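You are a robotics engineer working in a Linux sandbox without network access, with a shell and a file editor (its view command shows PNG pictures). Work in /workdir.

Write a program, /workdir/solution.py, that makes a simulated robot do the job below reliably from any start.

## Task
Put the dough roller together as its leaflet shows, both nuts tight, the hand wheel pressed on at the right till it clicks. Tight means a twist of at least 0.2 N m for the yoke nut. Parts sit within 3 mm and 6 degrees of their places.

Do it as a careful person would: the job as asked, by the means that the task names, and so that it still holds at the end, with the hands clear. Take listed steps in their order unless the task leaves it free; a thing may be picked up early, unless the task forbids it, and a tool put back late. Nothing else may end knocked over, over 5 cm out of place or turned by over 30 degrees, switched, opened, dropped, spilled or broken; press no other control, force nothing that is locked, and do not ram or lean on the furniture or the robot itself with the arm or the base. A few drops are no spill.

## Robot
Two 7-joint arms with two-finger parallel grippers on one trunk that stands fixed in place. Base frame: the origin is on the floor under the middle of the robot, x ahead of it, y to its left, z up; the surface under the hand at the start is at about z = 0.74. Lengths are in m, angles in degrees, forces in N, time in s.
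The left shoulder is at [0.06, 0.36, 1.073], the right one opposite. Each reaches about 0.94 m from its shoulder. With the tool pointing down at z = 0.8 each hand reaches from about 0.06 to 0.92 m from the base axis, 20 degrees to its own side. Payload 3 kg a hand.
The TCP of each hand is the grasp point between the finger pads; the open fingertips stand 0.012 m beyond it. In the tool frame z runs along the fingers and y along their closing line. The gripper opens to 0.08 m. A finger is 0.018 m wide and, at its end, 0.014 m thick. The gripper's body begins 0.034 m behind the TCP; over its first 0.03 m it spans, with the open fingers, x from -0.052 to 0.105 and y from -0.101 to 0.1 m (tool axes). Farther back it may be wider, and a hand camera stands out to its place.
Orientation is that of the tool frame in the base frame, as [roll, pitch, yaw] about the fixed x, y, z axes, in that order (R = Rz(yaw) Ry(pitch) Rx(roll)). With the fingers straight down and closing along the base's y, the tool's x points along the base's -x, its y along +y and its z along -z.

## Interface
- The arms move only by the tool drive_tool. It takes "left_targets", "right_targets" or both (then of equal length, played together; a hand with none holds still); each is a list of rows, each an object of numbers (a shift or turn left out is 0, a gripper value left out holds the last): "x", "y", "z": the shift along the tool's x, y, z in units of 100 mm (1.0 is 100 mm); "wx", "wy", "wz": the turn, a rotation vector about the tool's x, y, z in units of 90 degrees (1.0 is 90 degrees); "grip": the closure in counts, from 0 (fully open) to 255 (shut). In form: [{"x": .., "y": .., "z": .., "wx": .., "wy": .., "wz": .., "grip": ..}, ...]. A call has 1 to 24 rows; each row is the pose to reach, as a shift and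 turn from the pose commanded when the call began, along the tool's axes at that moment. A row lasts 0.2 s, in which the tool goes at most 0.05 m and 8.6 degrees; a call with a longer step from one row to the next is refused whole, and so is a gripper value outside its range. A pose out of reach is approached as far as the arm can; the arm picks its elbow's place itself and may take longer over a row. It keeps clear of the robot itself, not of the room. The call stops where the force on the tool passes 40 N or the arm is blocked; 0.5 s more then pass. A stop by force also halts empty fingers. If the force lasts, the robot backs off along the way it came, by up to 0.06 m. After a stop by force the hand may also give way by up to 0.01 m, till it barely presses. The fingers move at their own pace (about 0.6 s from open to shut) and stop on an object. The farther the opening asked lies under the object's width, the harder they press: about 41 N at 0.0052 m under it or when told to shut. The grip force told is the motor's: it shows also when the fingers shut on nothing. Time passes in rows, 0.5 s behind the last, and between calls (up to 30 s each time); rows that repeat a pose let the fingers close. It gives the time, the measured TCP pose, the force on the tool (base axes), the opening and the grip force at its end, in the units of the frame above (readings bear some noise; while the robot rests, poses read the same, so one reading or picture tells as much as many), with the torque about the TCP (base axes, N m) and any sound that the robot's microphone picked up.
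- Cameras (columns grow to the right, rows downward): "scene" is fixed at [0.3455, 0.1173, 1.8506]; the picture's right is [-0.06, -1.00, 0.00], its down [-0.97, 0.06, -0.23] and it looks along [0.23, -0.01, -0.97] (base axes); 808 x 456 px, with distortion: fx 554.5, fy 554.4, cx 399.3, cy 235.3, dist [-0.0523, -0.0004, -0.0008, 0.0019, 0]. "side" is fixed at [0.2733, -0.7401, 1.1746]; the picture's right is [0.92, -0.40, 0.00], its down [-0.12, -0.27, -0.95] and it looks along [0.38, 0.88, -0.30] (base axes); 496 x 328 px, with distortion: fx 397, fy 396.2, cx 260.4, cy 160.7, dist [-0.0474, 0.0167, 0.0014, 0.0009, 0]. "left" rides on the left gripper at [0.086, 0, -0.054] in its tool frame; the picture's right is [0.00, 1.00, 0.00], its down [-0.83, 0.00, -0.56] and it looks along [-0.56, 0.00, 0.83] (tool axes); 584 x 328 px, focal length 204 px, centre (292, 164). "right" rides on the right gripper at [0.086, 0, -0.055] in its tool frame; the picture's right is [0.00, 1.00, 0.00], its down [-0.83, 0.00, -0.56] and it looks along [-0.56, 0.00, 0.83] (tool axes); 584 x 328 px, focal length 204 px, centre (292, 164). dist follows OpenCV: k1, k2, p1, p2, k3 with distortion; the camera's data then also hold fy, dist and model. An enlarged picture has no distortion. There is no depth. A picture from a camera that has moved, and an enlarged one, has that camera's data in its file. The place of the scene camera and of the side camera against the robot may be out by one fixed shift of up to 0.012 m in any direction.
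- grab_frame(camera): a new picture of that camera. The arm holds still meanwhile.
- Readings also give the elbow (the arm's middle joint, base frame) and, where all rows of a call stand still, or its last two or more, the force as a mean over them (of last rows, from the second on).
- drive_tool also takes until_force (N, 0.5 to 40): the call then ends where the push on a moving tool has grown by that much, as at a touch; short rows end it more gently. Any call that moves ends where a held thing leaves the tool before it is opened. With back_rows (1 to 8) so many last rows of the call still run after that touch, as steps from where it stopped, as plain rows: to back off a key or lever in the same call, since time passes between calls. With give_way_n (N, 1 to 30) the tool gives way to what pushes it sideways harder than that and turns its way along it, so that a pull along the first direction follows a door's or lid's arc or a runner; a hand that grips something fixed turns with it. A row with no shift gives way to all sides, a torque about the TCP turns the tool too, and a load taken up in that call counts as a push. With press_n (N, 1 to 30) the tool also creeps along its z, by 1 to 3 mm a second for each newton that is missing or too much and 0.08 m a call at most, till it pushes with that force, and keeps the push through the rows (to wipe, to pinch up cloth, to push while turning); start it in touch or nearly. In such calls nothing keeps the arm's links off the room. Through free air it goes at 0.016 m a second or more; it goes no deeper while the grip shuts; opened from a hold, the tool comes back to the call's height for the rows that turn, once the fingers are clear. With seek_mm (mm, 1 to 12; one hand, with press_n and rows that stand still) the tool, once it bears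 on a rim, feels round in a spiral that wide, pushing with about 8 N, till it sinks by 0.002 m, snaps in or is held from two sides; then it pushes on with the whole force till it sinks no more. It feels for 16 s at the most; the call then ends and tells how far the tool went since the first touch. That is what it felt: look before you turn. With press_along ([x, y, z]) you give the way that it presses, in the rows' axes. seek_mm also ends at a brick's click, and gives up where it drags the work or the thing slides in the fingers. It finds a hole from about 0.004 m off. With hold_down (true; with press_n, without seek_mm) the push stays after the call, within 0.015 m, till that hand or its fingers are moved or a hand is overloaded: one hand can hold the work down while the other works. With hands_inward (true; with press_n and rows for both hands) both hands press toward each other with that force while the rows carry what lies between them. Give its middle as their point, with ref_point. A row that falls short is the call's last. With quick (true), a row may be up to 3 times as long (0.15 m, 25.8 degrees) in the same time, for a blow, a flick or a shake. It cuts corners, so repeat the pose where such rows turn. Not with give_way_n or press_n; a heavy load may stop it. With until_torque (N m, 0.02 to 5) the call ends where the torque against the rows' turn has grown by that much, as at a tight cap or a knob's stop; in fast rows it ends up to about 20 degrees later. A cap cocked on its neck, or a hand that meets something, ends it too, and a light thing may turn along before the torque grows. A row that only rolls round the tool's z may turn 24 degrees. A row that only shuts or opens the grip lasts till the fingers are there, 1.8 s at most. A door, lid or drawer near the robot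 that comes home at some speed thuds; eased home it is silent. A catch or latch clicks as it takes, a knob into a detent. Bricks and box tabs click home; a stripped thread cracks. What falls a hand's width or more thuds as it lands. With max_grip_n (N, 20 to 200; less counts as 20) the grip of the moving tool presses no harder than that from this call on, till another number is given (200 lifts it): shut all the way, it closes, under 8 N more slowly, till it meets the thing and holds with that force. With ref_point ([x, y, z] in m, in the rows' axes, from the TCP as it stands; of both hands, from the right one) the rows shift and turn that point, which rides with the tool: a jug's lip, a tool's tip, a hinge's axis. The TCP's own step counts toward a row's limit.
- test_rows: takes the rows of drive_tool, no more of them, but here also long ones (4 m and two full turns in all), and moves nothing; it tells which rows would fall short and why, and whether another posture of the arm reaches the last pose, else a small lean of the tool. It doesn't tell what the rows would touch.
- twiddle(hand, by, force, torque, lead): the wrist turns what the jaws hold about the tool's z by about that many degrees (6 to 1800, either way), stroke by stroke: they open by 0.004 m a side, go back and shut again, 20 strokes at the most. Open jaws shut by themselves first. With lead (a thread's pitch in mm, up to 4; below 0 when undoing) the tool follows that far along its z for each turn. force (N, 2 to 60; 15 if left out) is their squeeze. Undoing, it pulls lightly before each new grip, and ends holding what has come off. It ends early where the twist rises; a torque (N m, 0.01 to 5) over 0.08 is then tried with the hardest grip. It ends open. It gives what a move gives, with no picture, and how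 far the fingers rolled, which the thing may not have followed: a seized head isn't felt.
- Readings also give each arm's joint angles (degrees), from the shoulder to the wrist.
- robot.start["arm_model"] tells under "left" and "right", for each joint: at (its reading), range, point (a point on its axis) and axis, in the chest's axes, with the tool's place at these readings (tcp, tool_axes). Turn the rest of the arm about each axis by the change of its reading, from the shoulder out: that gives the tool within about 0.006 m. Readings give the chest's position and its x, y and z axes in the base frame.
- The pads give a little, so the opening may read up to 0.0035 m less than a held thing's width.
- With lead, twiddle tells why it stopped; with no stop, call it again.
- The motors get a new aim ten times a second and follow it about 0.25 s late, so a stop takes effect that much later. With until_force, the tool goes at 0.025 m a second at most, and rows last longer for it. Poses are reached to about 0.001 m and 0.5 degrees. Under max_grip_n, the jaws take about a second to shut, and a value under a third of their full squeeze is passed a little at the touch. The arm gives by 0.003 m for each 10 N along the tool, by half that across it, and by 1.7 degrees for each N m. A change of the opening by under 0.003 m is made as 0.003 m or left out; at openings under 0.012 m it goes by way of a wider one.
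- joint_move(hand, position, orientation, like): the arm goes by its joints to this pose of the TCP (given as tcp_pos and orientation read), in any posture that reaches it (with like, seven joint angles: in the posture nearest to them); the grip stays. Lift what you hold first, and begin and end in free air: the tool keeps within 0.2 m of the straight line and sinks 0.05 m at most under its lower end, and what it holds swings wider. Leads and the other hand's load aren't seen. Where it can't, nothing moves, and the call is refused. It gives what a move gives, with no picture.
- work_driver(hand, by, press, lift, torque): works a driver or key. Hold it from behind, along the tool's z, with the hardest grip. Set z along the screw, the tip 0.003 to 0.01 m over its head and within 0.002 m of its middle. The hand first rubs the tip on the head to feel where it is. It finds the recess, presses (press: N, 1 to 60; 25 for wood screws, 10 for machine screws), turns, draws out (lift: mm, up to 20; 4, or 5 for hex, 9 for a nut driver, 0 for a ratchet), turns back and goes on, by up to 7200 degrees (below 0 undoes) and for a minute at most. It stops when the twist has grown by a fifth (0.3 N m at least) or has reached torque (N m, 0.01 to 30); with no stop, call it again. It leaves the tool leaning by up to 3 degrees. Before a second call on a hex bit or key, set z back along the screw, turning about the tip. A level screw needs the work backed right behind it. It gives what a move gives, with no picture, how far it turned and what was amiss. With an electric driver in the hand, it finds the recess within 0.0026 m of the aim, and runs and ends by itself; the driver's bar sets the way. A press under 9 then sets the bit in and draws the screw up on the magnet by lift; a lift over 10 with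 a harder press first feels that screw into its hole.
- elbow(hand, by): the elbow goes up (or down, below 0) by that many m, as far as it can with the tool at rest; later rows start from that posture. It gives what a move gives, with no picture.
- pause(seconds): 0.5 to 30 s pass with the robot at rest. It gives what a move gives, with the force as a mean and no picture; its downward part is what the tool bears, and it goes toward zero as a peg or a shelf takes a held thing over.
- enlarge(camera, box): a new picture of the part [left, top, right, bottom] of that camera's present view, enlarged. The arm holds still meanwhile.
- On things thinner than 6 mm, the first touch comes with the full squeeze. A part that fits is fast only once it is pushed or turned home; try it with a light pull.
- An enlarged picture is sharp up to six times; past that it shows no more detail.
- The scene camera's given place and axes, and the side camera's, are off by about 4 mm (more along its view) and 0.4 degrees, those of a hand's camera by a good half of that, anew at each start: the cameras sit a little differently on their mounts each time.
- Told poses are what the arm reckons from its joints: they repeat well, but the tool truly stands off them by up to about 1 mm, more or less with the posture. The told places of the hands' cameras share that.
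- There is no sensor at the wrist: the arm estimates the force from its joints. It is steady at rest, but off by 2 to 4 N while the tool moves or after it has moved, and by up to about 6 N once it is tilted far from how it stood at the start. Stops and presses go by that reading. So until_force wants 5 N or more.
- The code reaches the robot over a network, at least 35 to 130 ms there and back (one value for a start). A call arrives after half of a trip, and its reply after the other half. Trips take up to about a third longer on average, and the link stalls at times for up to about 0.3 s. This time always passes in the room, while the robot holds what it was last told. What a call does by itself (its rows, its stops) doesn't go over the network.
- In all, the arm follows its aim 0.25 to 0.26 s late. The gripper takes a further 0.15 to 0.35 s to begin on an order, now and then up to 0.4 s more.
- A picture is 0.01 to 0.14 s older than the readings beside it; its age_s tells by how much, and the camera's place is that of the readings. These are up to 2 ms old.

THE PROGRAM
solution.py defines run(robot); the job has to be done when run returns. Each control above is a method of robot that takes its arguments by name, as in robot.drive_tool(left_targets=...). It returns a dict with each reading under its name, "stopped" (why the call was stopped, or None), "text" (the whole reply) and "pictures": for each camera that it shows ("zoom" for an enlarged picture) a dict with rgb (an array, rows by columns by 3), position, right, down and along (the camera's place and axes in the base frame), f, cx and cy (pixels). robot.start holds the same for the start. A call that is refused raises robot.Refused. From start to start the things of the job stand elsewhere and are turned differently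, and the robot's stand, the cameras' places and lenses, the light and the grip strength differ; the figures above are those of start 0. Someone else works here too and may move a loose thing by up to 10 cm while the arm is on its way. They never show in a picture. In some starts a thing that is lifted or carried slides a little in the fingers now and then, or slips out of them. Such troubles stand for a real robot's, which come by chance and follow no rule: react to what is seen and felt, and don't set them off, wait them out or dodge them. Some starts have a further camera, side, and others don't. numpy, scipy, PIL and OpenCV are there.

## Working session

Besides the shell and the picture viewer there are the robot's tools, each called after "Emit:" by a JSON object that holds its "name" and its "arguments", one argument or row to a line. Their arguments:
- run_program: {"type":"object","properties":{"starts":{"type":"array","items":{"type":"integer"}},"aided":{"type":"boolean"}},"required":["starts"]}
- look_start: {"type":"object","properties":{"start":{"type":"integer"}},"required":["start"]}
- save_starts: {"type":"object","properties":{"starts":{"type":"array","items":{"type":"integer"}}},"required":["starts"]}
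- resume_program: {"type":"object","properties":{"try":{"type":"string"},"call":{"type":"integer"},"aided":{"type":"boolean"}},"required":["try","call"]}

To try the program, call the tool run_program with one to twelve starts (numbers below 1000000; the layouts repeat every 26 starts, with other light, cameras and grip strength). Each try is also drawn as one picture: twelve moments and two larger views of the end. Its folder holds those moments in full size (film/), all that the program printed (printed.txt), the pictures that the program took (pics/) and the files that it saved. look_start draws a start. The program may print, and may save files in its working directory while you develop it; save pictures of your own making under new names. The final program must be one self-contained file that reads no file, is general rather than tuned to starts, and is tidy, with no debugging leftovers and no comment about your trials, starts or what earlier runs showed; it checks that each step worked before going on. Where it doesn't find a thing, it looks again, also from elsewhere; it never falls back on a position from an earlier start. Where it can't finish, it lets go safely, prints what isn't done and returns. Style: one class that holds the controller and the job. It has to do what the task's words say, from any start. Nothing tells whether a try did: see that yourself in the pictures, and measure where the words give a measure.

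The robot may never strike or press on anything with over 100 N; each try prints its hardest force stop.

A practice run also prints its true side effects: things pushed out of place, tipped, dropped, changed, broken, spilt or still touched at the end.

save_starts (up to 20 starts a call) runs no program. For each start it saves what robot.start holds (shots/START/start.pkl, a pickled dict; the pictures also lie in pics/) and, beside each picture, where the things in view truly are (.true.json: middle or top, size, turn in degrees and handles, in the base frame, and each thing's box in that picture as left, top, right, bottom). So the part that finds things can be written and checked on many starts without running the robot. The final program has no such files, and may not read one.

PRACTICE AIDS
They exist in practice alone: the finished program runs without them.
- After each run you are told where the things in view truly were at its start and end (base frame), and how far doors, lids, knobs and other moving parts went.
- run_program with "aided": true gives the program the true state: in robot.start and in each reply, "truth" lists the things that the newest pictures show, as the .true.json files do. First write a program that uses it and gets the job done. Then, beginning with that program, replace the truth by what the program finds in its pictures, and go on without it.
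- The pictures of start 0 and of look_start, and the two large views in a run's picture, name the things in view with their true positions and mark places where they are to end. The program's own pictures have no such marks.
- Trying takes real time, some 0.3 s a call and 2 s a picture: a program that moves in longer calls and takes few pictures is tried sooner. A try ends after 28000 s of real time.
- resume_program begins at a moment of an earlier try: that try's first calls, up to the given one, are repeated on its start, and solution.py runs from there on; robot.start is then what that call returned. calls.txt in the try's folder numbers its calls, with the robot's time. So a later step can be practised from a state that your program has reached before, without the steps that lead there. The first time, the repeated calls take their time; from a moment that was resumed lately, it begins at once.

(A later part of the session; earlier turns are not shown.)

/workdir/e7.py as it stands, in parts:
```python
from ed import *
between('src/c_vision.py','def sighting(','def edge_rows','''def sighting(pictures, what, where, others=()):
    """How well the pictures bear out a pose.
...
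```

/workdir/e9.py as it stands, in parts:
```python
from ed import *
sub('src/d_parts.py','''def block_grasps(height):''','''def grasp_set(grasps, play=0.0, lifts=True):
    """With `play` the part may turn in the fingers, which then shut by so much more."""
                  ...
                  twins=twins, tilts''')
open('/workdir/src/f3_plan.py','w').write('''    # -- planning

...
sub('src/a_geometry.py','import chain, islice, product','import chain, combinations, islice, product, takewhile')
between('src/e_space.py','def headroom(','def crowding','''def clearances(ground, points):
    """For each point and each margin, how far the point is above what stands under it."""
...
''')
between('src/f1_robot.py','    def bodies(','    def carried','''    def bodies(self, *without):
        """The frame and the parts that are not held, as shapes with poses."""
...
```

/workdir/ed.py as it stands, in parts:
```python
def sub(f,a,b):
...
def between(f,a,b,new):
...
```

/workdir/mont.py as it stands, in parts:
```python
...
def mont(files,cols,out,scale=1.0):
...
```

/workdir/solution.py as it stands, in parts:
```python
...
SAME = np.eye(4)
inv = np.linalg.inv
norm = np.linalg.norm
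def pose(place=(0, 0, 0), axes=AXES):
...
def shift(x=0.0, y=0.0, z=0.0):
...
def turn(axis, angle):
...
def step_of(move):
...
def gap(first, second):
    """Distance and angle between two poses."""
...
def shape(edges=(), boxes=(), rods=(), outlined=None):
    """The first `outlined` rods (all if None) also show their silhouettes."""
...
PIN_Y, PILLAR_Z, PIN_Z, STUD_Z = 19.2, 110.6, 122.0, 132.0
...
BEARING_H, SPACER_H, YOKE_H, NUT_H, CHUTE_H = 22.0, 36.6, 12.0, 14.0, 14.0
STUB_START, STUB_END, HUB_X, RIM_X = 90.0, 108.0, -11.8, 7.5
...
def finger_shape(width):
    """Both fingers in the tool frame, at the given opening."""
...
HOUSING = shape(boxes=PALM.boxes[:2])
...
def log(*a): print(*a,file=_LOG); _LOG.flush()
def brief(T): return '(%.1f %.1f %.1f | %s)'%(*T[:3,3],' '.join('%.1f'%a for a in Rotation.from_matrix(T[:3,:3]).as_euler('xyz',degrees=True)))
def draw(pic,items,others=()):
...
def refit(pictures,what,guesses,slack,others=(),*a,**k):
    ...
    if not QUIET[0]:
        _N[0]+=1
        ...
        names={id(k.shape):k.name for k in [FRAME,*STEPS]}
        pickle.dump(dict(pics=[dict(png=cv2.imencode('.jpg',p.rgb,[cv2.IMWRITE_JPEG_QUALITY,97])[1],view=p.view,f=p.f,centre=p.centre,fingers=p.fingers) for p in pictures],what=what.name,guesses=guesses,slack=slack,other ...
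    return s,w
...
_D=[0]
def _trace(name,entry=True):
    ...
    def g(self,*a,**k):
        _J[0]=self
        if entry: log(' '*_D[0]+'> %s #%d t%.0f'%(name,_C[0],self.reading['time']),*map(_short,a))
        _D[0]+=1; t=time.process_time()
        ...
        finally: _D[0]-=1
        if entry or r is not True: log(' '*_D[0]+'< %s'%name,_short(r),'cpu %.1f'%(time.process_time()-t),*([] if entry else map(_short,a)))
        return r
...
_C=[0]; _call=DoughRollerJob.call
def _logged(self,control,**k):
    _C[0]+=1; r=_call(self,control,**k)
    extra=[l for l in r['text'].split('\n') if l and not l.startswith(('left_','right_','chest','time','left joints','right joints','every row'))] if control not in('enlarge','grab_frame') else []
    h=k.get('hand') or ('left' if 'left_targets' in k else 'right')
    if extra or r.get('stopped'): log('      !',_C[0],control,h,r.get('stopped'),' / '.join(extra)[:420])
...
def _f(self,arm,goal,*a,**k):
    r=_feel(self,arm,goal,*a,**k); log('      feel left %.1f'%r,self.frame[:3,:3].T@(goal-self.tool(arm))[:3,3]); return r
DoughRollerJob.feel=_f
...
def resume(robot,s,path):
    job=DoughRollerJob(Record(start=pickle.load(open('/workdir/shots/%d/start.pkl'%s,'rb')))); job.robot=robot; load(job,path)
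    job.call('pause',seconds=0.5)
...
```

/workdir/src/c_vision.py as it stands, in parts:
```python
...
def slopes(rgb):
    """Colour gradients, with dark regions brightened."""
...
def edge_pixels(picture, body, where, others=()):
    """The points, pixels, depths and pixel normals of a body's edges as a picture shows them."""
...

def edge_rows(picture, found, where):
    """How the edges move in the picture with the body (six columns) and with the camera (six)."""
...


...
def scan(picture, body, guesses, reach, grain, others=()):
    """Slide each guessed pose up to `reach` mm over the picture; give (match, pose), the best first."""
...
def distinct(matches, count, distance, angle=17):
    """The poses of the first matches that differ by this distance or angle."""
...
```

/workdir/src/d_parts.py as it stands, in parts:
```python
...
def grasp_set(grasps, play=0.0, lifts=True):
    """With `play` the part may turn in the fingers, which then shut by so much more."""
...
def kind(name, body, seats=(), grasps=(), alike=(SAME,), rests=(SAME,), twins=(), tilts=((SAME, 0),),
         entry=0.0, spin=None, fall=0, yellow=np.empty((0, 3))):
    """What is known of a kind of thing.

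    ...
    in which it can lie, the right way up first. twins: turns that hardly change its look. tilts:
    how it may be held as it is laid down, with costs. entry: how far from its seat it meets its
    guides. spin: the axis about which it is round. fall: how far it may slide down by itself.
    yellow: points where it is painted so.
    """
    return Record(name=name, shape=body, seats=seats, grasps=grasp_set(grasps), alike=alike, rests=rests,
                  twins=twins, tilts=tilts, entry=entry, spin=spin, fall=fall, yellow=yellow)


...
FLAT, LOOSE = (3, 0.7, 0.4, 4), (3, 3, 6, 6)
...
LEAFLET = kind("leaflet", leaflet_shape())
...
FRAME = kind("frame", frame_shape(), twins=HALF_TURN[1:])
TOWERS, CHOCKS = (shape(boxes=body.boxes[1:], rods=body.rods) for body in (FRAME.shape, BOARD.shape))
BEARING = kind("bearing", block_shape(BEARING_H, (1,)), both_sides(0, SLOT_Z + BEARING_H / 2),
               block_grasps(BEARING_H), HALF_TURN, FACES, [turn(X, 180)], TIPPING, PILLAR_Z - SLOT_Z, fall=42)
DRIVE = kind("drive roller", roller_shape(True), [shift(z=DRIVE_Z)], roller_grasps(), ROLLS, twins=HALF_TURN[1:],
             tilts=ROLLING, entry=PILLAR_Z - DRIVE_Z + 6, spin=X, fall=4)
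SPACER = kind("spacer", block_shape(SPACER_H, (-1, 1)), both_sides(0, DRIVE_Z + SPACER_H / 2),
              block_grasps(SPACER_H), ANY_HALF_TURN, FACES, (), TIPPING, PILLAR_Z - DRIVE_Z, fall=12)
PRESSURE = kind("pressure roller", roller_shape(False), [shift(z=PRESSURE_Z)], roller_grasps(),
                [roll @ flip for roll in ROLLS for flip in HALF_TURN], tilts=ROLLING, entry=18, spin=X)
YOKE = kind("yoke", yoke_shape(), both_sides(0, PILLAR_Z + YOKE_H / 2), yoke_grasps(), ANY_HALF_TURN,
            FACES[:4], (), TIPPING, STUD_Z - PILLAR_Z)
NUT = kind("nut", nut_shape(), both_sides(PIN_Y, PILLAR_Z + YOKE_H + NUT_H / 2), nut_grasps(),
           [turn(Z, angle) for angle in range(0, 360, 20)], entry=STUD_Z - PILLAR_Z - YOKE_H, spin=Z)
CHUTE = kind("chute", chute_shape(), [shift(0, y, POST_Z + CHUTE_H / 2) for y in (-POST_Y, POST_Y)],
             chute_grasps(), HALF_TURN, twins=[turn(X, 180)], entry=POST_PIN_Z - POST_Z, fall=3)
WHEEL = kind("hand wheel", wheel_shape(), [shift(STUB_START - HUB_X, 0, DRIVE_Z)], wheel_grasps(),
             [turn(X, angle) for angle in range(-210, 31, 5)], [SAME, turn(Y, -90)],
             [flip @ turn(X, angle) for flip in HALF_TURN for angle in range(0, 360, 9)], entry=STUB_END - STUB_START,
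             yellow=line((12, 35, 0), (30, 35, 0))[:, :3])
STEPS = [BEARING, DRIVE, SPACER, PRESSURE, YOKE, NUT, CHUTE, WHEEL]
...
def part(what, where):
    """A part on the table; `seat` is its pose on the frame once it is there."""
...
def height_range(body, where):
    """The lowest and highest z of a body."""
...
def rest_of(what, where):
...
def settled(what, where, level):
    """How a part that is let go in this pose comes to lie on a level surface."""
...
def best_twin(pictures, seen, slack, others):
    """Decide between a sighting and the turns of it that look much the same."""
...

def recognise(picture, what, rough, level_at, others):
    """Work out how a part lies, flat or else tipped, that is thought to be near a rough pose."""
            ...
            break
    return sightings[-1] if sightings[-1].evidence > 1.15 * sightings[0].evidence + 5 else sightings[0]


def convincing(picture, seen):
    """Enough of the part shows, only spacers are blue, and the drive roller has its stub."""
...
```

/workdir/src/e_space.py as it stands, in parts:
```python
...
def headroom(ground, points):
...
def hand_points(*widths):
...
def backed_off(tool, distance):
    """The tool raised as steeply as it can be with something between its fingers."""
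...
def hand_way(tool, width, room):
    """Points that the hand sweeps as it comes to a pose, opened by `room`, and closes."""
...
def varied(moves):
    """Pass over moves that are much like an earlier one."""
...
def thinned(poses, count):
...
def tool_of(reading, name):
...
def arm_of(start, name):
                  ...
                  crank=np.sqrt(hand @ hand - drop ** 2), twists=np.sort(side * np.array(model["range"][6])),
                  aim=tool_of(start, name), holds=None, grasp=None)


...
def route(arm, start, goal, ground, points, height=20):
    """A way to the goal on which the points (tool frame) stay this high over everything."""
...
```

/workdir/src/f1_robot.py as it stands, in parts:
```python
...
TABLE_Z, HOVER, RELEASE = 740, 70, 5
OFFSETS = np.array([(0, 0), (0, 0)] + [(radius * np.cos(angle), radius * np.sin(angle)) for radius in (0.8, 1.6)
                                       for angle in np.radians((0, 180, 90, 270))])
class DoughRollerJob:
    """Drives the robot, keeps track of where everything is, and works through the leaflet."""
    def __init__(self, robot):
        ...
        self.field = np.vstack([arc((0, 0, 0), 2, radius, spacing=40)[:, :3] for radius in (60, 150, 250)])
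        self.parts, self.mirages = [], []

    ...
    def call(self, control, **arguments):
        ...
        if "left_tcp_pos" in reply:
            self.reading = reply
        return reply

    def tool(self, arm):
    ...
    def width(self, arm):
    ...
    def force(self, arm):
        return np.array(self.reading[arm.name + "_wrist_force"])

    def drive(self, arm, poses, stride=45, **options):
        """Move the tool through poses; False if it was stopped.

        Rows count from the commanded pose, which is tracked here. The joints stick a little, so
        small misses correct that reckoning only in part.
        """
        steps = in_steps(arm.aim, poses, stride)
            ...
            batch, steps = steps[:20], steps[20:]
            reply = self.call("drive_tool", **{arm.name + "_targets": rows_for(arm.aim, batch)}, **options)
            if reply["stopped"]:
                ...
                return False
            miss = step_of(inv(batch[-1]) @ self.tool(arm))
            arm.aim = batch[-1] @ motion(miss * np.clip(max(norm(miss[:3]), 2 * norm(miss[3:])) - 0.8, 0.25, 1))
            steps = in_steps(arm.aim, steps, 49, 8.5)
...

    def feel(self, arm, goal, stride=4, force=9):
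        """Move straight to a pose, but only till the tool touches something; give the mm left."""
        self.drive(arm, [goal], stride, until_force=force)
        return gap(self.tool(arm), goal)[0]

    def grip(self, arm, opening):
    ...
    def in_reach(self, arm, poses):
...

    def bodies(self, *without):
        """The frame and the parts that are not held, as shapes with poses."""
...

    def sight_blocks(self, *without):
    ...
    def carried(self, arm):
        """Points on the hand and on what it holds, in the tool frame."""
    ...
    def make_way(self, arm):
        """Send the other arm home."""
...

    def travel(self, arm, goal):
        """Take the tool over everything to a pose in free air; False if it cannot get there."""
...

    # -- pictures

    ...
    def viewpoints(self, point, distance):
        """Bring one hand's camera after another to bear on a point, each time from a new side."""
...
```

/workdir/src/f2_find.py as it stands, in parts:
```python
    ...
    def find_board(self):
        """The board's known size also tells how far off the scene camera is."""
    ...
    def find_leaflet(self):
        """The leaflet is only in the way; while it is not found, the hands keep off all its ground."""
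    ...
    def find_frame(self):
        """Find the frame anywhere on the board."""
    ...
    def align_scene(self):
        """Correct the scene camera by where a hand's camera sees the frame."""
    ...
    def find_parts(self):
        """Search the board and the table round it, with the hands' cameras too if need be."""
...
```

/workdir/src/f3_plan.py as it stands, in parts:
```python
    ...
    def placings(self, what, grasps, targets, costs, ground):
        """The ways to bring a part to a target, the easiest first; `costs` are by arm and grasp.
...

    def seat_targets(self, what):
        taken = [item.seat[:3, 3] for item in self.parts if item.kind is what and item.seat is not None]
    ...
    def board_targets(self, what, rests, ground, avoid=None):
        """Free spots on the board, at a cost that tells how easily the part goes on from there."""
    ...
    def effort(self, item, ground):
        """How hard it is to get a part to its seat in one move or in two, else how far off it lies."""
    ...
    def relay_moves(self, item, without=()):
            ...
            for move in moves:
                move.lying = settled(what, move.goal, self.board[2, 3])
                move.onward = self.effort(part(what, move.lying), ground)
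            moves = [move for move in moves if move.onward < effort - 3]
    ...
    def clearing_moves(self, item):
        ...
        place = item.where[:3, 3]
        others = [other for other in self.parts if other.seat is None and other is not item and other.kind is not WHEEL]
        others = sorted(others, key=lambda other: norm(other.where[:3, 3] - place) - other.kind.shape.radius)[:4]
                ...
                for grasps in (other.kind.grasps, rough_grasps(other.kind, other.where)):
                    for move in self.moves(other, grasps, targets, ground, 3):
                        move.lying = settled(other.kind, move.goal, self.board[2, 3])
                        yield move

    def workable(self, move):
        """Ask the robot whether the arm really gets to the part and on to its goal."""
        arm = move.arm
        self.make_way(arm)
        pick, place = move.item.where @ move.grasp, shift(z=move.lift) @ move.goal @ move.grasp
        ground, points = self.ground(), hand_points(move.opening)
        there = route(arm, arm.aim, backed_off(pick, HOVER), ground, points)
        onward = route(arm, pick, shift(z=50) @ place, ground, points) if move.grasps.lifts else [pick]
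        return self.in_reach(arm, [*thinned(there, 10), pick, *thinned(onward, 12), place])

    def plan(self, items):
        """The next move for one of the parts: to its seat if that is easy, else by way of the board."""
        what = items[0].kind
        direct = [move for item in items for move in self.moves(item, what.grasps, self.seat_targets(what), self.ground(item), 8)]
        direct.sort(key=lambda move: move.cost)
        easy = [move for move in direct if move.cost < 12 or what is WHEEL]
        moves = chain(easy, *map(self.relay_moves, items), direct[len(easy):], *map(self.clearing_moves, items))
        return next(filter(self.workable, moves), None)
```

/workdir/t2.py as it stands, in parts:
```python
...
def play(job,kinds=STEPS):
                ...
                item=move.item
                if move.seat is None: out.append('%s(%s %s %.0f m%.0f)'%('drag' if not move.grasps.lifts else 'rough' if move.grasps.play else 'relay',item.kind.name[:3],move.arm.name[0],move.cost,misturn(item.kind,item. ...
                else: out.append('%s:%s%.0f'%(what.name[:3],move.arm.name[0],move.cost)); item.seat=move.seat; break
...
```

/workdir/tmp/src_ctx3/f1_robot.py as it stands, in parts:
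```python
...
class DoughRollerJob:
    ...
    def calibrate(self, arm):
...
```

```bash
cd /workdir && cat > src/f4_work.py <<'EOF'
    # -- handling

    def locate(self, camera, item):
        """Measure a part that is thought to lie in front of a camera; False if it is not there."""
        what, others = item.kind, self.sight_blocks(item)
        picture = self.picture(camera, item.where[:3, 3], what.shape.radius + 25)
        flat = rest_of(what, item.where)[2, :3] @ item.where[2, :3] > 0.998
        slack = (3, 0.7, 4, 4) if what is WHEEL else FLAT if flat else LOOSE
        turned = [pose(item.where[:3, 3], (turn(Z, angle) @ item.where)[:3, :3]) for angle in (0, -8, 8)]
        matches = scan(picture, what.shape, turned, 12, max(0.9, what.shape.radius / 60))
        seen = best_twin([picture], refit([picture], what, [item.where, *distinct(matches, 3, 2.5)], slack, others), slack, others)
        seen = clearly_better(seen, recognise(picture, what, item.where, self.level_at, others))
        if convincing(picture, seen):
            item.where = seen.where
        return item.where is seen.where

    def forget(self, item):
        self.parts = [other for other in self.parts if other is not item]

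    def review(self):
        """Look at everything again after something did not go as planned."""
        self.find_frame()
        for item in self.loose():
            if not self.locate(self.scene, item):
                self.forget(item)
        self.find_parts()
        self.mirages = []

    def take(self, move):
        """Grasp a part from above and lift it; False if the fingers did not find it as they should."""
        arm, item = move.arm, move.item
        tool = item.where @ move.grasp
        self.drive(arm, [backed_off(tool, HOVER - 20)])
        if self.feel(arm, tool, 5) < 3:
            self.grip(arm, 0)
            if -2.5 - move.grasps.play < self.width(arm) - move.width < 1.5:
                arm.holds, arm.grasp, arm.width = item, inv(item.where) @ self.tool(arm), self.width(arm)
                arm.grasp[:3, 3] += arm.grasp[:3, 1] * (arm.grasp[:3, 1] @ (move.grasp - arm.grasp)[:3, 3])
                if move.grasps.lifts:
                    self.drive(arm, [shift(z=30) @ self.tool(arm)], 15)
                return self.holding(arm)
            self.grip(arm, move.opening)
        self.drive(arm, [backed_off(self.tool(arm), HOVER)], 20)
        return False

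    def holding(self, arm):
        """Whether the part is still between the fingers; one that slipped out is forgotten."""
        if arm.holds and self.width(arm) < 0.4 * arm.width:
            self.forget(arm.holds)
            arm.holds = None
        return bool(arm.holds)

    def let_go(self, arm, opened=False):
        if not opened:
            self.grip(arm, self.width(arm) + RELEASE + 1)
        arm.holds = None
        self.drive(arm, [backed_off(self.tool(arm), HOVER)], 20)

    def set_down(self, move):
        """Lay the held part on the board, or drag it there."""
        arm, item = move.arm, move.item
        tool = move.goal @ arm.grasp
        if not move.grasps.lifts:
            self.feel(arm, tool, 4, 20)
        elif not self.travel(arm, shift(z=45) @ tool) or self.feel(arm, shift(z=-2) @ tool, 3, 7) > 12:
            return False
        if not self.holding(arm):
            return False
        item.where = settled(item.kind, self.tool(arm) @ inv(arm.grasp), self.board[2, 3])
        self.let_go(arm)
        return self.locate(arm, item)

    def sight(self, arm):
        """Measure the held part, which may have slid, and the frame in the same pictures."""
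        what, tool, others = arm.holds.kind, self.tool(arm), self.bodies()
        held = tool @ inv(arm.grasp)
        close, wide = self.picture(arm, held[:3, 3] - Z * 8, what.shape.radius + 18), self.picture(arm)
        slid = [tool @ shift(x, 0, z) @ turn(Y, angle) @ inv(arm.grasp)
                for x, z, angle in product((0, -5, 5), (0, 5, 10, -5), (0, -9, 9))]
        seen = clearly_better(refit([close], what, [held], (0.7, 0.7, 1.5, 1.5), others),
                              refit([close], what, slid, (2, 2, 4, 4), others))
        frame = self.frame_in([close, wide], [*others[1:], (what.shape, seen.where)])
        if min(seen.share, frame.share) < 0.2:
            return False
        arm.grasp, self.frame = inv(seen.where) @ tool, frame.where
        return True

    def frame_in(self, pictures, others):
        """Fit the frame, which may have been nudged, in a hand camera's pictures."""
        return clearly_better(*(refit(pictures, FRAME, [self.frame], (slack, 0.7, 0.1, slack / 2), others, reaches)
                                for slack, reaches in ((1.5, (3, 1.5, 0.8)), (5, (10, 5, 3, 1.5, 0.8)))))

    def on_way(self, move, distance, offset=(0, 0, 0)):
        """The part's pose this far short of its seat."""
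        return self.frame @ pose(move.item.kind.way * distance + offset) @ move.seat

    def insert(self, move):
        """Line the held part up with its guides and slide it in as far as it goes lightly."""
        arm, what = move.arm, move.item.kind
        clear = max(0, STUD_Z + 8 - height_range(what.shape, move.seat)[0])
        if not (self.travel(arm, shift(z=clear) @ self.on_way(move, 28 * (what is WHEEL)) @ arm.grasp)
                and self.holding(arm) and self.sight(arm)):
            return False
        depth = move.lift or -1.0
        for offset in OFFSETS @ (Y, np.cross(what.way, Y)):
            if self.feel(arm, self.on_way(move, what.entry + 6) @ arm.grasp, 5) > 3 or not (self.holding(arm) and self.sight(arm)):
                break
            self.drive(arm, [self.on_way(move, what.entry + 3, offset) @ arm.grasp])
            left = self.feel(arm, self.on_way(move, max(depth, what.entry - 7), offset) @ arm.grasp, 2)
            if left < 3 and depth < what.entry - 7:
                left = self.feel(arm, self.on_way(move, depth, offset) @ arm.grasp, 3)
            short = (inv(self.frame @ move.seat) @ self.tool(arm) @ inv(arm.grasp))[:3, 3]
            if norm(short) < max(depth + 3, what.stop) and self.holding(arm):
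                return True
            self.drive(arm, [pose(self.frame[:3, :3] @ what.way * (what.entry + 6 - norm(short))) @ self.tool(arm)], 10)
        return False

    def screw(self, arm):
        """Spin a nut down and tighten it; the fingers end open."""
        for _ in range(6):
            reply = self.call("twiddle", hand=arm.name, by=1800, lead=1.0, force=25, torque=0.35)
            arm.aim = self.tool(arm)
            if reply["stopped"]:
                return "twist" in reply["stopped"] or "too hard" in reply["stopped"]
        return False

    def press(self, arm):
        """Push the wheel along the stub, a little harder each time, till it clicks."""
        way, rest = -self.frame[:3, 0], self.force(arm)
        for _ in range(16):
            if "snap" in self.sounds or (rest - self.force(arm)) @ way > 30:
                break
            self.drive(arm, [pose(way * 1.3) @ arm.aim], settle=False)
        return "snap" in self.sounds

    def check_seat(self, move):
        """Look whether a part that was let go sits in its place; if not, it counts as loose again."""
        item, what = move.item, move.item.kind
        others = self.bodies(item)
        for arm in chain([move.arm], islice(self.viewpoints(self.on_way(move, 0)[:3, 3], 220), 3)):
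            picture = self.picture(arm, self.on_way(move, what.entry / 3)[:3, 3], what.shape.radius + 40)
            frame = self.frame_in([picture], [*others[1:], (what.shape, self.on_way(move, 0))])
            self.frame = frame.where if frame.share > 0.2 else self.frame
            guesses = [self.on_way(move, distance) for distance in np.arange(0, what.entry + 8, 3)]
            seen = refit([picture], what, guesses, (1, 1, 1.5, 1.5), self.bodies(item))
            item.where = seen.where
            miss = inv(guesses[0]) @ seen.where
            if seen.share > 0.2 and norm(miss[:3, 3]) < 2.2:
                item.seat = move.seat
                return True
        if seen.share < 0.3:
            self.forget(item)
        return False

    def fasten(self, move):
        """Finish with a part that is in its guides, let go of it, and check that it sits."""
        arm, what = move.arm, move.item.kind
        fast = self.screw(arm) if what is NUT else self.press(arm) if what is WHEEL else True
        self.let_go(arm, what is NUT)
        if self.check_seat(move) and not fast:
            move.item.seat = None
        return move.item.seat is not None

    def deliver(self, move):
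        """Bring the held part to its goal; where that fails, look round and try another."""
        arm = move.arm
        for attempt in range(5):
            if move.seat is None and self.set_down(move):
                return True
            if move.seat is not None and self.insert(move):
                return self.fasten(move)
            if not self.holding(arm):
                return False
            self.review()
            move = self.plan_held(arm, attempt)
        raise RuntimeError(f"the {arm.holds.kind.name} could not be put anywhere")

    def carry_out(self, move):
        """Look at a part from close by and make the move, unless it needs planning anew."""
        arm, item = move.arm, move.item
        planned = item.where @ move.grasp
        if not self.travel(arm, backed_off(planned, HOVER), move.opening):
            self.setbacks.append((arm, planned))
            return False
        if not self.locate(arm, item):
            self.forget(item)
            self.mirages.append((item.kind, item.where[:3, 3]))
            return False
        tool = item.where @ move.grasp
        way = hand_way(tool, move.width, move.opening - move.width)
        if np.greater(gap(planned, tool), (10, 12)).any() or headroom(self.ground(item), way)[0] < 0:
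            return True
        if not self.take(move):
            self.setbacks.append((arm, tool))
            return False
        return self.deliver(move)

    # -- the leaflet's steps

    def to_do(self, what):
        return len(what.seats) - sum(item.kind is what and item.seat is not None for item in self.parts)

    def mount(self, what):
        """Put all parts of one kind on the frame."""
        for _ in range(12 * len(what.seats)):
            move = self.plan([item for item in self.loose() if item.kind is what])
            if not (move and self.carry_out(move)):
                self.review()
            if not self.to_do(what):
                return
        raise RuntimeError(f"a {what.name} could not be fitted")

    def withdraw(self):
        """Lay down what is still held and take the hands away."""
        for arm in self.arms:
            if self.holding(arm):
                self.drive(arm, route(arm, self.tool(arm), arm.holds.where @ shift(z=0) @ arm.grasp, self.ground(), self.carried(arm))[:-1])
                self.feel(arm, shift(z=-2) @ arm.holds.where @ arm.grasp)
                self.let_go(arm)
        self.make_way(None)

    def run(self):
        try:
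            for arm in self.arms:
                self.calibrate(arm)
            self.find_board()
            self.find_leaflet()
            self.find_frame()
            self.align_scene()
            self.find_parts()
            for what in STEPS:
                self.mount(what)
        except (RuntimeError, self.robot.Refused) as trouble:
            print(f"Stopped: {trouble}. Not fitted:", ", ".join(f"{self.to_do(what)} x {what.name}" for what in filter(self.to_do, STEPS)))
        else:
            print("The dough roller is put together.")
        self.withdraw()


def run(robot):
    DoughRollerJob(robot).run()
EOF
python3 - <<'EOF'
from ed import *
sub('src/c_vision.py','def edge_rows(','''def clearly_better(first, second):
    """The first sighting, unless the second has clearly more evidence."""
    return second if second.evidence > first.evidence + 0.15 * abs(first.evidence) + 5 else first


def edge_rows(''')
sub('src/d_parts.py','    return sightings[-1] if sightings[-1].evidence > 1.15 * sightings[0].evidence + 5 else sightings[0]','    return clearly_better(sightings[0], sightings[-1])')
sub('src/d_parts.py','entry=0.0, spin=None, fall=0, yellow','entry=0.0, way=Z, stop=0, spin=None, fall=0, yellow')
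sub('src/d_parts.py','entry=entry, spin=spin','entry=entry, way=way, stop=stop, spin=spin')
sub('src/d_parts.py','''entry: how far from its seat it meets its
    guides. spin:''','''entry: how far from its seat it meets its
    guides. way: the side from which it comes. stop: how far from its seat a thread or catch may
    hold it up. spin:''')
sub('src/d_parts.py','entry=STUD_Z - PILLAR_Z - YOKE_H, spin=Z','entry=STUD_Z - PILLAR_Z - YOKE_H, stop=6.5, spin=Z')
sub('src/d_parts.py','entry=STUB_END - STUB_START,\n','entry=STUB_END - STUB_START,\n             way=X, stop=10,')
sub('src/d_parts.py','stop=10,             yellow','stop=10, yellow')
sub('src/e_space.py','holds=None, grasp=None)','holds=None, grasp=None, width=0.0)')
sub('src/f1_robot.py','self.parts, self.mirages = [], []','self.parts, self.mirages, self.setbacks, self.sounds = [], [], [], ""')
sub('src/f1_robot.py','''            self.reading = reply
''','''            self.reading = reply
        self.sounds += str(reply.get("heard", ""))
''')
sub('src/f1_robot.py','def drive(self, arm, poses, stride=45, **options):','def drive(self, arm, poses, stride=45, settle=True, **options):')
sub('src/f1_robot.py','''        small misses correct that reckoning only in part.
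''','''        small misses correct that reckoning only in part, and not at all while the tool pushes.
''')
sub('src/f1_robot.py','''            miss = step_of(inv(batch[-1]) @ self.tool(arm))
''','''            miss = step_of(inv(batch[-1]) @ self.tool(arm)) * settle
''')
sub('src/f1_robot.py','''    def bodies(self, *without):''','''    def loose(self):
        return [item for item in self.parts if item.seat is None and all(item is not arm.holds for arm in self.arms)]

    def bodies(self, *without):''')
between('src/f1_robot.py','    def travel(','    # -- pictures','''    def travel(self, arm, goal, opening=None):
        """Take the tool over everything to a pose in free air; False if it cannot get there."""
        self.make_way(arm)
        points = np.vstack([self.carried(arm), hand_points(opening or self.width(arm))])
        way = route(arm, self.tool(arm), goal, self.ground(), points)
        if not self.in_reach(arm, way):
            return False
        if opening and self.drive(arm, way[:1]):
            self.grip(arm, opening)
        return self.drive(arm, way) and gap(self.tool(arm), goal)[0] < 8

''')
between('src/f3_plan.py','    def workable(',None,'''    def workable(self, move):
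        """Ask the robot whether the arm really gets to the part and on to its goal."""
        arm = move.arm
        pick, place = move.item.where @ move.grasp, shift(z=move.lift) @ move.goal @ move.grasp
        if any(other is arm and np.less(gap(tool, pick), (6, 12)).all() for other, tool in self.setbacks):
            return False
        self.make_way(arm)
        ground, points = self.ground(), hand_points(move.opening)
        there = route(arm, arm.aim, backed_off(pick, HOVER), ground, points)
        onward = route(arm, pick, shift(z=50) @ place, ground, points) if move.grasps.lifts else [pick]
        return self.in_reach(arm, [*thinned(there, 10), pick, *thinned(onward, 12), place])

    def plan(self, items):
        """The next move for one of the parts: to its seat if that is easy, else by way of the board."""
        direct = [move for item in items for move in self.moves(
            item, item.kind.grasps, self.seat_targets(item.kind), self.ground(item), 8)]
        direct.sort(key=lambda move: move.cost)
        easy = [move for move in direct if move.cost < 12 or move.item.kind is WHEEL]
        moves = chain(easy, *map(self.relay_moves, items), direct[len(easy):], *map(self.clearing_moves, items))
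        return next(filter(self.workable, moves), None)

    def plan_held(self, arm, attempt):
        """A new goal for a part that is in the hand: at first its seat again, then the board."""
        item, what, ground = arm.holds, arm.holds.kind, self.ground()
        nearest = min(range(len(what.grasps.tools)), key=lambda index: sum(gap(what.grasps.tools[index], arm.grasp)))
        grasps = grasp_set([(arm.grasp, arm.width + 0.7, 0, what.grasps.fits[nearest])])
        costs = np.array([[0 if other is arm else np.inf] for other in self.arms])
        choices = [self.seat_targets(what)] if attempt == 0 or what is WHEEL else []
        for targets in (*choices, self.board_targets(what, what.rests, ground)):
            for move in islice(varied(self.placings(what, grasps, targets, costs, ground)), attempt * (not choices), None):
                move.item = item
                return move
        raise RuntimeError(f"there is no room for the {what.name}")

''')
sub('src/f3_plan.py','''                move.lying = settled(what, move.goal, self.board[2, 3])
                move.onward = self.effort(part(what, move.lying), ground)''','''                move.onward = self.effort(part(what, settled(what, move.goal, self.board[2, 3])), ground)''')
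sub('src/f3_plan.py','''                    for move in self.moves(other, grasps, targets, ground, 3):
                        move.lying = settled(other.kind, move.goal, self.board[2, 3])
                        yield move''','''                    yield from self.moves(other, grasps, targets, ground, 3)''')
sub('src/f3_plan.py','[other for other in self.parts if other.seat is None and other is not item and','[other for other in self.loose() if other is not item and')
sub('t2.py','item.where=move.lying','item.where=settled(item.kind,move.goal,job.board[2,3])')
EOF
cat > devlog.py <<'EOF'
import pickle, time, traceback, warnings
warnings.filterwarnings('ignore',message='Gimbal')
np.set_printoptions(precision=2,suppress=True,linewidth=220)
_LOG=open('log.txt','w'); _N=[0]; _J=[None]; _D=[0]; _C=[0]
def log(*a): print(*a,file=_LOG); _LOG.flush()
def brief(T): return '(%.1f %.1f %.1f | %s)'%(*T[:3,3],' '.join('%.1f'%a for a in Rotation.from_matrix(T[:3,:3]).as_euler('xyz',degrees=True)))
def draw(pic,items,others=()):
    im=pic.rgb[...,::-1].copy()
    for k,(body,where) in enumerate(items):
        _,px,_,_=edge_pixels(pic,body,where,[*others,*pic.fingers])
        for u,v in px:
            if 0<=u<im.shape[1]-1 and 0<=v<im.shape[0]-1: im[int(round(v)),int(round(u))]=[(0,255,0),(255,255,0),(255,0,255)][k%3]
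    return im
_refit=refit; QUIET=[0]; _STACK=['']
_SH={id(k.shape):k.name for k in [FRAME,*STEPS]}; _SH[id(CHOCKS)]='chocks'
def refit(pictures,what,guesses,slack,others=(),*a,**k):
    r=_refit(pictures,what,guesses,slack,others,*a,**k)
    if not QUIET[0] and _STACK[-1] not in('search','recognise'):
        _N[0]+=1; w=r.where
        log(' '*_D[0]+'  fit%03d p%d %s %.2f/%.0f %s d'%(_N[0],getattr(pictures[0],'n',0),what.name,r.share,r.evidence,brief(w)),step_of(inv(guesses[0])@w),'n%d'%len(guesses))
        pickle.dump(dict(pics=[getattr(p,'n',0) for p in pictures],what=what.name,guesses=guesses,slack=slack,others=[(_SH.get(id(b)),T) for b,T in others],where=w),open('fit%03d.pkl'%_N[0],'wb'))
    return r
_recognise=recognise
def recognise(picture,what,rough,level_at,others):
    _STACK.append('recognise'); r=_recognise(picture,what,rough,level_at,others); _STACK.pop()
    if not QUIET[0]:
        _N[0]+=1; log(' '*_D[0]+'  rec%03d p%d %s %.2f/%.0f %s'%(_N[0],getattr(picture,'n',0),what.name,r.share,r.evidence,brief(r.where)))
        pickle.dump(dict(pics=[getattr(picture,'n',0)],what=what.name,guesses=[rough],slack=FLAT,others=[(_SH.get(id(b)),T) for b,T in others],where=r.where),open('fit%03d.pkl'%_N[0],'wb'))
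    return r
_picture=DoughRollerJob.picture
def _p(self,camera,*a,**k):
    p=_picture(self,camera,*a,**k); p.n=_C[0]
    if not QUIET[0]: pickle.dump(dict(png=cv2.imencode('.jpg',p.rgb,[cv2.IMWRITE_JPEG_QUALITY,95])[1],view=p.view,f=p.f,centre=p.centre,hand=None if camera is self.scene else (self.width(camera),self.tool(camera))),open('p%04d.pkl'%p.n,'wb'))
    return p
DoughRollerJob.picture=_p
def _short(x):
    if isinstance(x,np.ndarray): return brief(x) if x.shape==(4,4) else str(x)
    if isinstance(x,Record):
        if hasattr(x,'goal'): return '<move %s %s cost %.1f lift %.1f w %.0f/%.0f grasp %s to %s>'%(x.item.kind.name,x.arm.name,x.cost,x.lift,x.width,getattr(x,'opening',0),brief(x.grasp),brief(x.goal) if x.seat is None else 'S'+brief(x.seat))
        if hasattr(x,'kind'): return '<%s %s>'%(x.kind.name,brief(x.where))
        return getattr(x,'name','rec')
    if isinstance(x,(list,tuple)): return '['+', '.join(map(_short,x[:3]))+(' ..%d'%len(x) if len(x)>3 else '')+']'
    return '%.2f'%x if isinstance(x,float) else str(x)
EVENTS=[]
def _trace(name,entry=True,args=True):
    f=getattr(DoughRollerJob,name)
    def g(self,*a,**k):
        _J[0]=self
        if name=='plan' and not QUIET[0]: dump(self,'state%04d.pkl'%_C[0])
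        if entry: log(' '*_D[0]+'> %s #%d t%.0f'%(name,_C[0],self.reading['time']),*(map(_short,a) if args else ()))
        _D[0]+=1; t=time.process_time(); _STACK.append(name)
        try: r=f(self,*a,**k)
        finally: _D[0]-=1; _STACK.pop()
        if r is False or name=='review' or (name=='plan' and r is None): EVENTS.append('%s#%d'%(name,_C[0]))
        if (entry and r is not True and r is not None) or r is False or name=='plan': log(' '*_D[0]+'< %s'%name,'FAILED' if r is False else _short(r),'cpu %.1f'%(time.process_time()-t),*([] if entry else map(_short,a)))
        return r
    setattr(DoughRollerJob,name,g)
_call=DoughRollerJob.call
def _logged(self,control,**k):
    _C[0]+=1; r=_call(self,control,**k)
    extra=[l for l in r['text'].split('\n') if l and not l.startswith(('left_','right_','chest','time','left joints','right joints','every row','stopped'))] if control not in('enlarge','grab_frame') else []
    h=k.get('hand') or ('left' if 'left_targets' in k else 'right')
    if extra or r.get('stopped'): log(' '*_D[0]+'  !',_C[0],control,h,(r.get('stopped') or '')[:110],' / '.join(extra)[:200])
    if control in('drive_tool','twiddle','pause') and (len(k)>1 or control!='drive_tool' or 'grip' in k[h+'_targets'][0] or _STACK[-1]=='press'):
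        log(' '*_D[0]+'  .',_C[0],k.get('until_force',''),brief(tool_of(r,h)),'F',r[h+'_wrist_force'],'T',r[h+'_torque'],'w %.1f'%(r[h+'_width']*1000))
    return r
DoughRollerJob.call=_logged
for _n in 'calibrate find_board find_leaflet find_frame align_scene find_parts plan plan_held locate review withdraw'.split(): _trace(_n)
for _n in 'take insert sight screw press check_seat set_down search'.split(): _trace(_n,True,False)
for _n in 'travel'.split(): _trace(_n,False)
_feel=DoughRollerJob.feel
def _f(self,arm,goal,*a,**k):
    r=_feel(self,arm,goal,*a,**k); log(' '*_D[0]+'  feel left %.1f'%r,self.frame[:3,:3].T@(goal-self.tool(arm))[:3,3]); return r
DoughRollerJob.feel=_f
def dump(job,name):
    pickle.dump(dict(board=job.board,frame=job.frame,leaflet=job.leaflet,scene=job.scene.trim,field=job.field,parts=[(p.kind.name,p.where,p.seat) for p in job.parts],arms=[(a.trim,a.grasp,None if a.holds is None else [p is a.holds for p in job.parts].index(True)) for a in job.arms],call=_C[0],start={k:v for k,v in job.start0.items() if k!='truth'} if name.endswith('end.pkl') else None),open(name,'wb'))
def load(job,path):
    d=pickle.load(open(path,'rb')); K={k.name:k for k in STEPS}
    job.board,job.frame,job.leaflet=d['board'],d['frame'],d['leaflet']; job.parts=[Record(kind=K[n],where=w,seat=s) for n,w,s in d['parts']]
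    for a,(t,g,h) in zip(job.arms,d['arms']): a.trim,a.grasp,a.holds=t,g,None if h is None else job.parts[h]
    _C[0]=d['call']; job.scene.trim=d.get('scene',SAME); job.field=d.get('field',job.field)
def resume(robot,folder,call):
    job=DoughRollerJob(Record(start=pickle.load(open(folder+'/start.pkl','rb')))); job.robot=robot; load(job,folder+'/state%04d.pkl'%call)
    job.call('pause',seconds=0.5)
    for a in job.arms: a.aim=job.tool(a)
    return job
def run(robot):
    pickle.dump({k:v for k,v in robot.start.items() if k!='truth'},open('start.pkl','wb'))
    job=DoughRollerJob(robot); t=time.time()
    try: job.run()
    except Exception: log(traceback.format_exc()); print(traceback.format_exc()[-600:])
    print('calls',_C[0],'sim %.0f real %.0f cpu %.0f'%(job.reading['time'],time.time()-t,time.process_time()),' '.join(EVENTS[:25]))
EOF
sed -i "s/,start={k:v for k,v in job.start0.items() if k!='truth'} if name.endswith('end.pkl') else None//" devlog.py
cat > off.py <<'EOF'
import glob,pickle,time,json,sys,os
for _f in sorted(glob.glob('/workdir/src/[a-e]*_*.py')): exec(compile(open(_f).read(),_f,'exec'))
exec(compile(''.join(open(f).read() for f in sorted(glob.glob('/workdir/src/f*.py'))),'job','exec'))
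os.makedirs('/workdir/tmp',exist_ok=True); _cwd=os.getcwd(); os.chdir('/workdir/tmp')
exec(open('/workdir/devlog.py').read()); os.chdir(_cwd); QUIET[0]=1
sys.path.insert(0,'/workdir')
from mont import mont
KN={'roller frame':FRAME,'bronze bearing':BEARING,'drive roller':DRIVE,'blue spacer':SPACER,'pressure roller':PRESSURE,'roller yoke':YOKE,'yoke nut':NUT,'dough chute':CHUTE,'hand wheel':WHEEL}
K={k.name:k for k in [FRAME,*STEPS,LEAFLET]}
def job_for(s,state=None):
    job=DoughRollerJob(Record(start=pickle.load(open(f'/workdir/shots/{s}/start.pkl','rb'))))
    job.in_reach=lambda *a:True
    if state: load(job,state)
    return job
def folder(run): return glob.glob('/workdir/runs/%s'%run if 'start' in run else '/workdir/runs/%s_*'%run)[0]
def job_at(run,call):
    job=DoughRollerJob(Record(start=pickle.load(open(folder(run)+'/start.pkl','rb')))); job.in_reach=lambda *a:True; job.make_way=lambda a:None
    load(job,folder(run)+'/state%04d.pkl'%call); return job
def pic(run,n):
    p=pickle.load(open(folder(run)+'/p%04d.pkl'%n,'rb')); rgb=cv2.imdecode(p['png'],1); h=p['hand']
    return Record(rgb=rgb,view=p['view'],f=p['f'],centre=p['centre'],fingers=[] if h is None else [(finger_shape(h[0]),h[1]),(HOUSING,h[1])],slopes=slopes(rgb),n=n)
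def fitrec(run,n):
    d=pickle.load(open(folder(run)+'/fit%03d.pkl'%n,'rb'))
    return Record(pics=[pic(run,k) for k in d['pics']],what=K[d['what']],guesses=d['guesses'],slack=d['slack'],others=[(CHOCKS if n=='chocks' else K[n].shape,T) for n,T in d['others'] if n],where=d['where'])
short=_short
EOF
cat > sf.py <<'EOF'
from off import *
# sf.py RUN n n ... : montage of fits (pN = bare picture)
ims=[]
for a in sys.argv[2:]:
    if a[0]=='p': ims.append(pic(sys.argv[1],int(a[1:])).rgb[...,::-1].copy()); continue
    r=fitrec(sys.argv[1],int(a)); ims.append(draw(r.pics[0],[(r.what.shape,r.where)],r.others))
mont(ims,min(len(ims),3 if len(ims)>4 else 2),'v/m.png',1)
EOF
cat mont.py; touch empty.py; ./build.sh empty.py && wc -l solution.py
```

```text
import cv2,sys,numpy as np
def mont(files,cols,out,scale=1.0):
    ims=[cv2.imread(f) if isinstance(f,str) else f for f in files]
    if scale!=1: ims=[cv2.resize(i,None,fx=scale,fy=scale,interpolation=cv2.INTER_AREA if scale<1 else cv2.INTER_CUBIC) for i in ims]
    h=max(i.shape[0] for i in ims); w=max(i.shape[1] for i in ims)
    rows=(len(ims)+cols-1)//cols
    M=np.zeros((rows*h,cols*w,3),np.uint8)
    for k,i in enumerate(ims):
        M[k//cols*h:k//cols*h+i.shape[0],k%cols*w:k%cols*w+i.shape[1]]=i
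    cv2.imwrite(out,M)
if __name__=='__main__':
    mont(sys.argv[4:],int(sys.argv[2]),sys.argv[1],float(sys.argv[3]))
1786 solution.py
```

Emit:
{"name": "run_program", "arguments": {
  "starts": [2]
}}

```text
start 2: the program ran to its end; ended at 1071 s after 423 calls; force stops 0; side effects: none; picture: runs/019_start2/film.png
truly, at the start (base frame, m): roller frame middle [0.531, 0.069, 0.818], turned -3.0 degrees; drive roller middle [0.665, 0.336, 0.772], turned 0.0 degrees; pressure roller middle [0.595, 0.345, 0.772], turned 0.0 degrees; bronze bearing middle [0.616, 0.196, 0.763], turned 28.0 degrees; blue spacer middle [0.523, 0.403, 0.77], turned -27.0 degrees; roller yoke middle [0.553, -0.271, 0.758], turned 132.0 degrees; dough chute middle [0.413, 0.24, 0.759], turned 85.0 degrees; bronze bearing middle [0.415, 0.439, 0.763], turned 0.0 degrees; blue spacer middle [0.396, 0.013, 0.77], turned -137.0 degrees; roller yoke middle [0.47, -0.262, 0.758], turned -44.0 degrees; dough chute middle [0.389, -0.202, 0.759], turned -92.0 degrees; yoke nut middle [0.518, -0.091, 0.759], turned 103.0 degrees; yoke nut middle [0.493, -0.18, 0.759], turned 111.0 degrees; hand wheel middle [0.646, -0.276, 0.792], turned 180.0 degrees; dough roller board middle [0.545, 0.07, 0.755], turned -90.0 degrees; roast peanut dish middle [0.852, -0.109, 1.389], turned -90.0 degrees
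truly, at the end (base frame, m): roller frame middle [0.531, 0.069, 0.818], turned -3.0 degrees; drive roller middle [0.538, 0.068, 0.819], turned 87.0 degrees; pressure roller middle [0.53, 0.069, 0.855], turned 87.0 degrees; bronze bearing middle [0.606, 0.065, 0.808], turned -3.0 degrees; blue spacer middle [0.606, 0.065, 0.837], turned -3.0 degrees; roller yoke middle [0.606, 0.065, 0.869], turned -3.0 degrees; dough chute middle [0.529, 0.021, 0.837], turned 177.0 degrees; bronze bearing middle [0.455, 0.073, 0.808], turned -3.0 degrees; blue spacer middle [0.455, 0.073, 0.837], turned -3.0 degrees; roller yoke middle [0.456, 0.073, 0.869], turned 177.0 degrees; dough chute middle [0.534, 0.116, 0.837], turned 177.0 degrees; yoke nut middle [0.457, 0.092, 0.882], turned 87.0 degrees; yoke nut middle [0.607, 0.084, 0.882], turned 117.0 degrees; hand wheel middle [0.64, 0.063, 0.819], turned 87.0 degrees
The dough roller is put together.
calls 423 sim 1071 real 1691 cpu 100 locate#72 review#96
```

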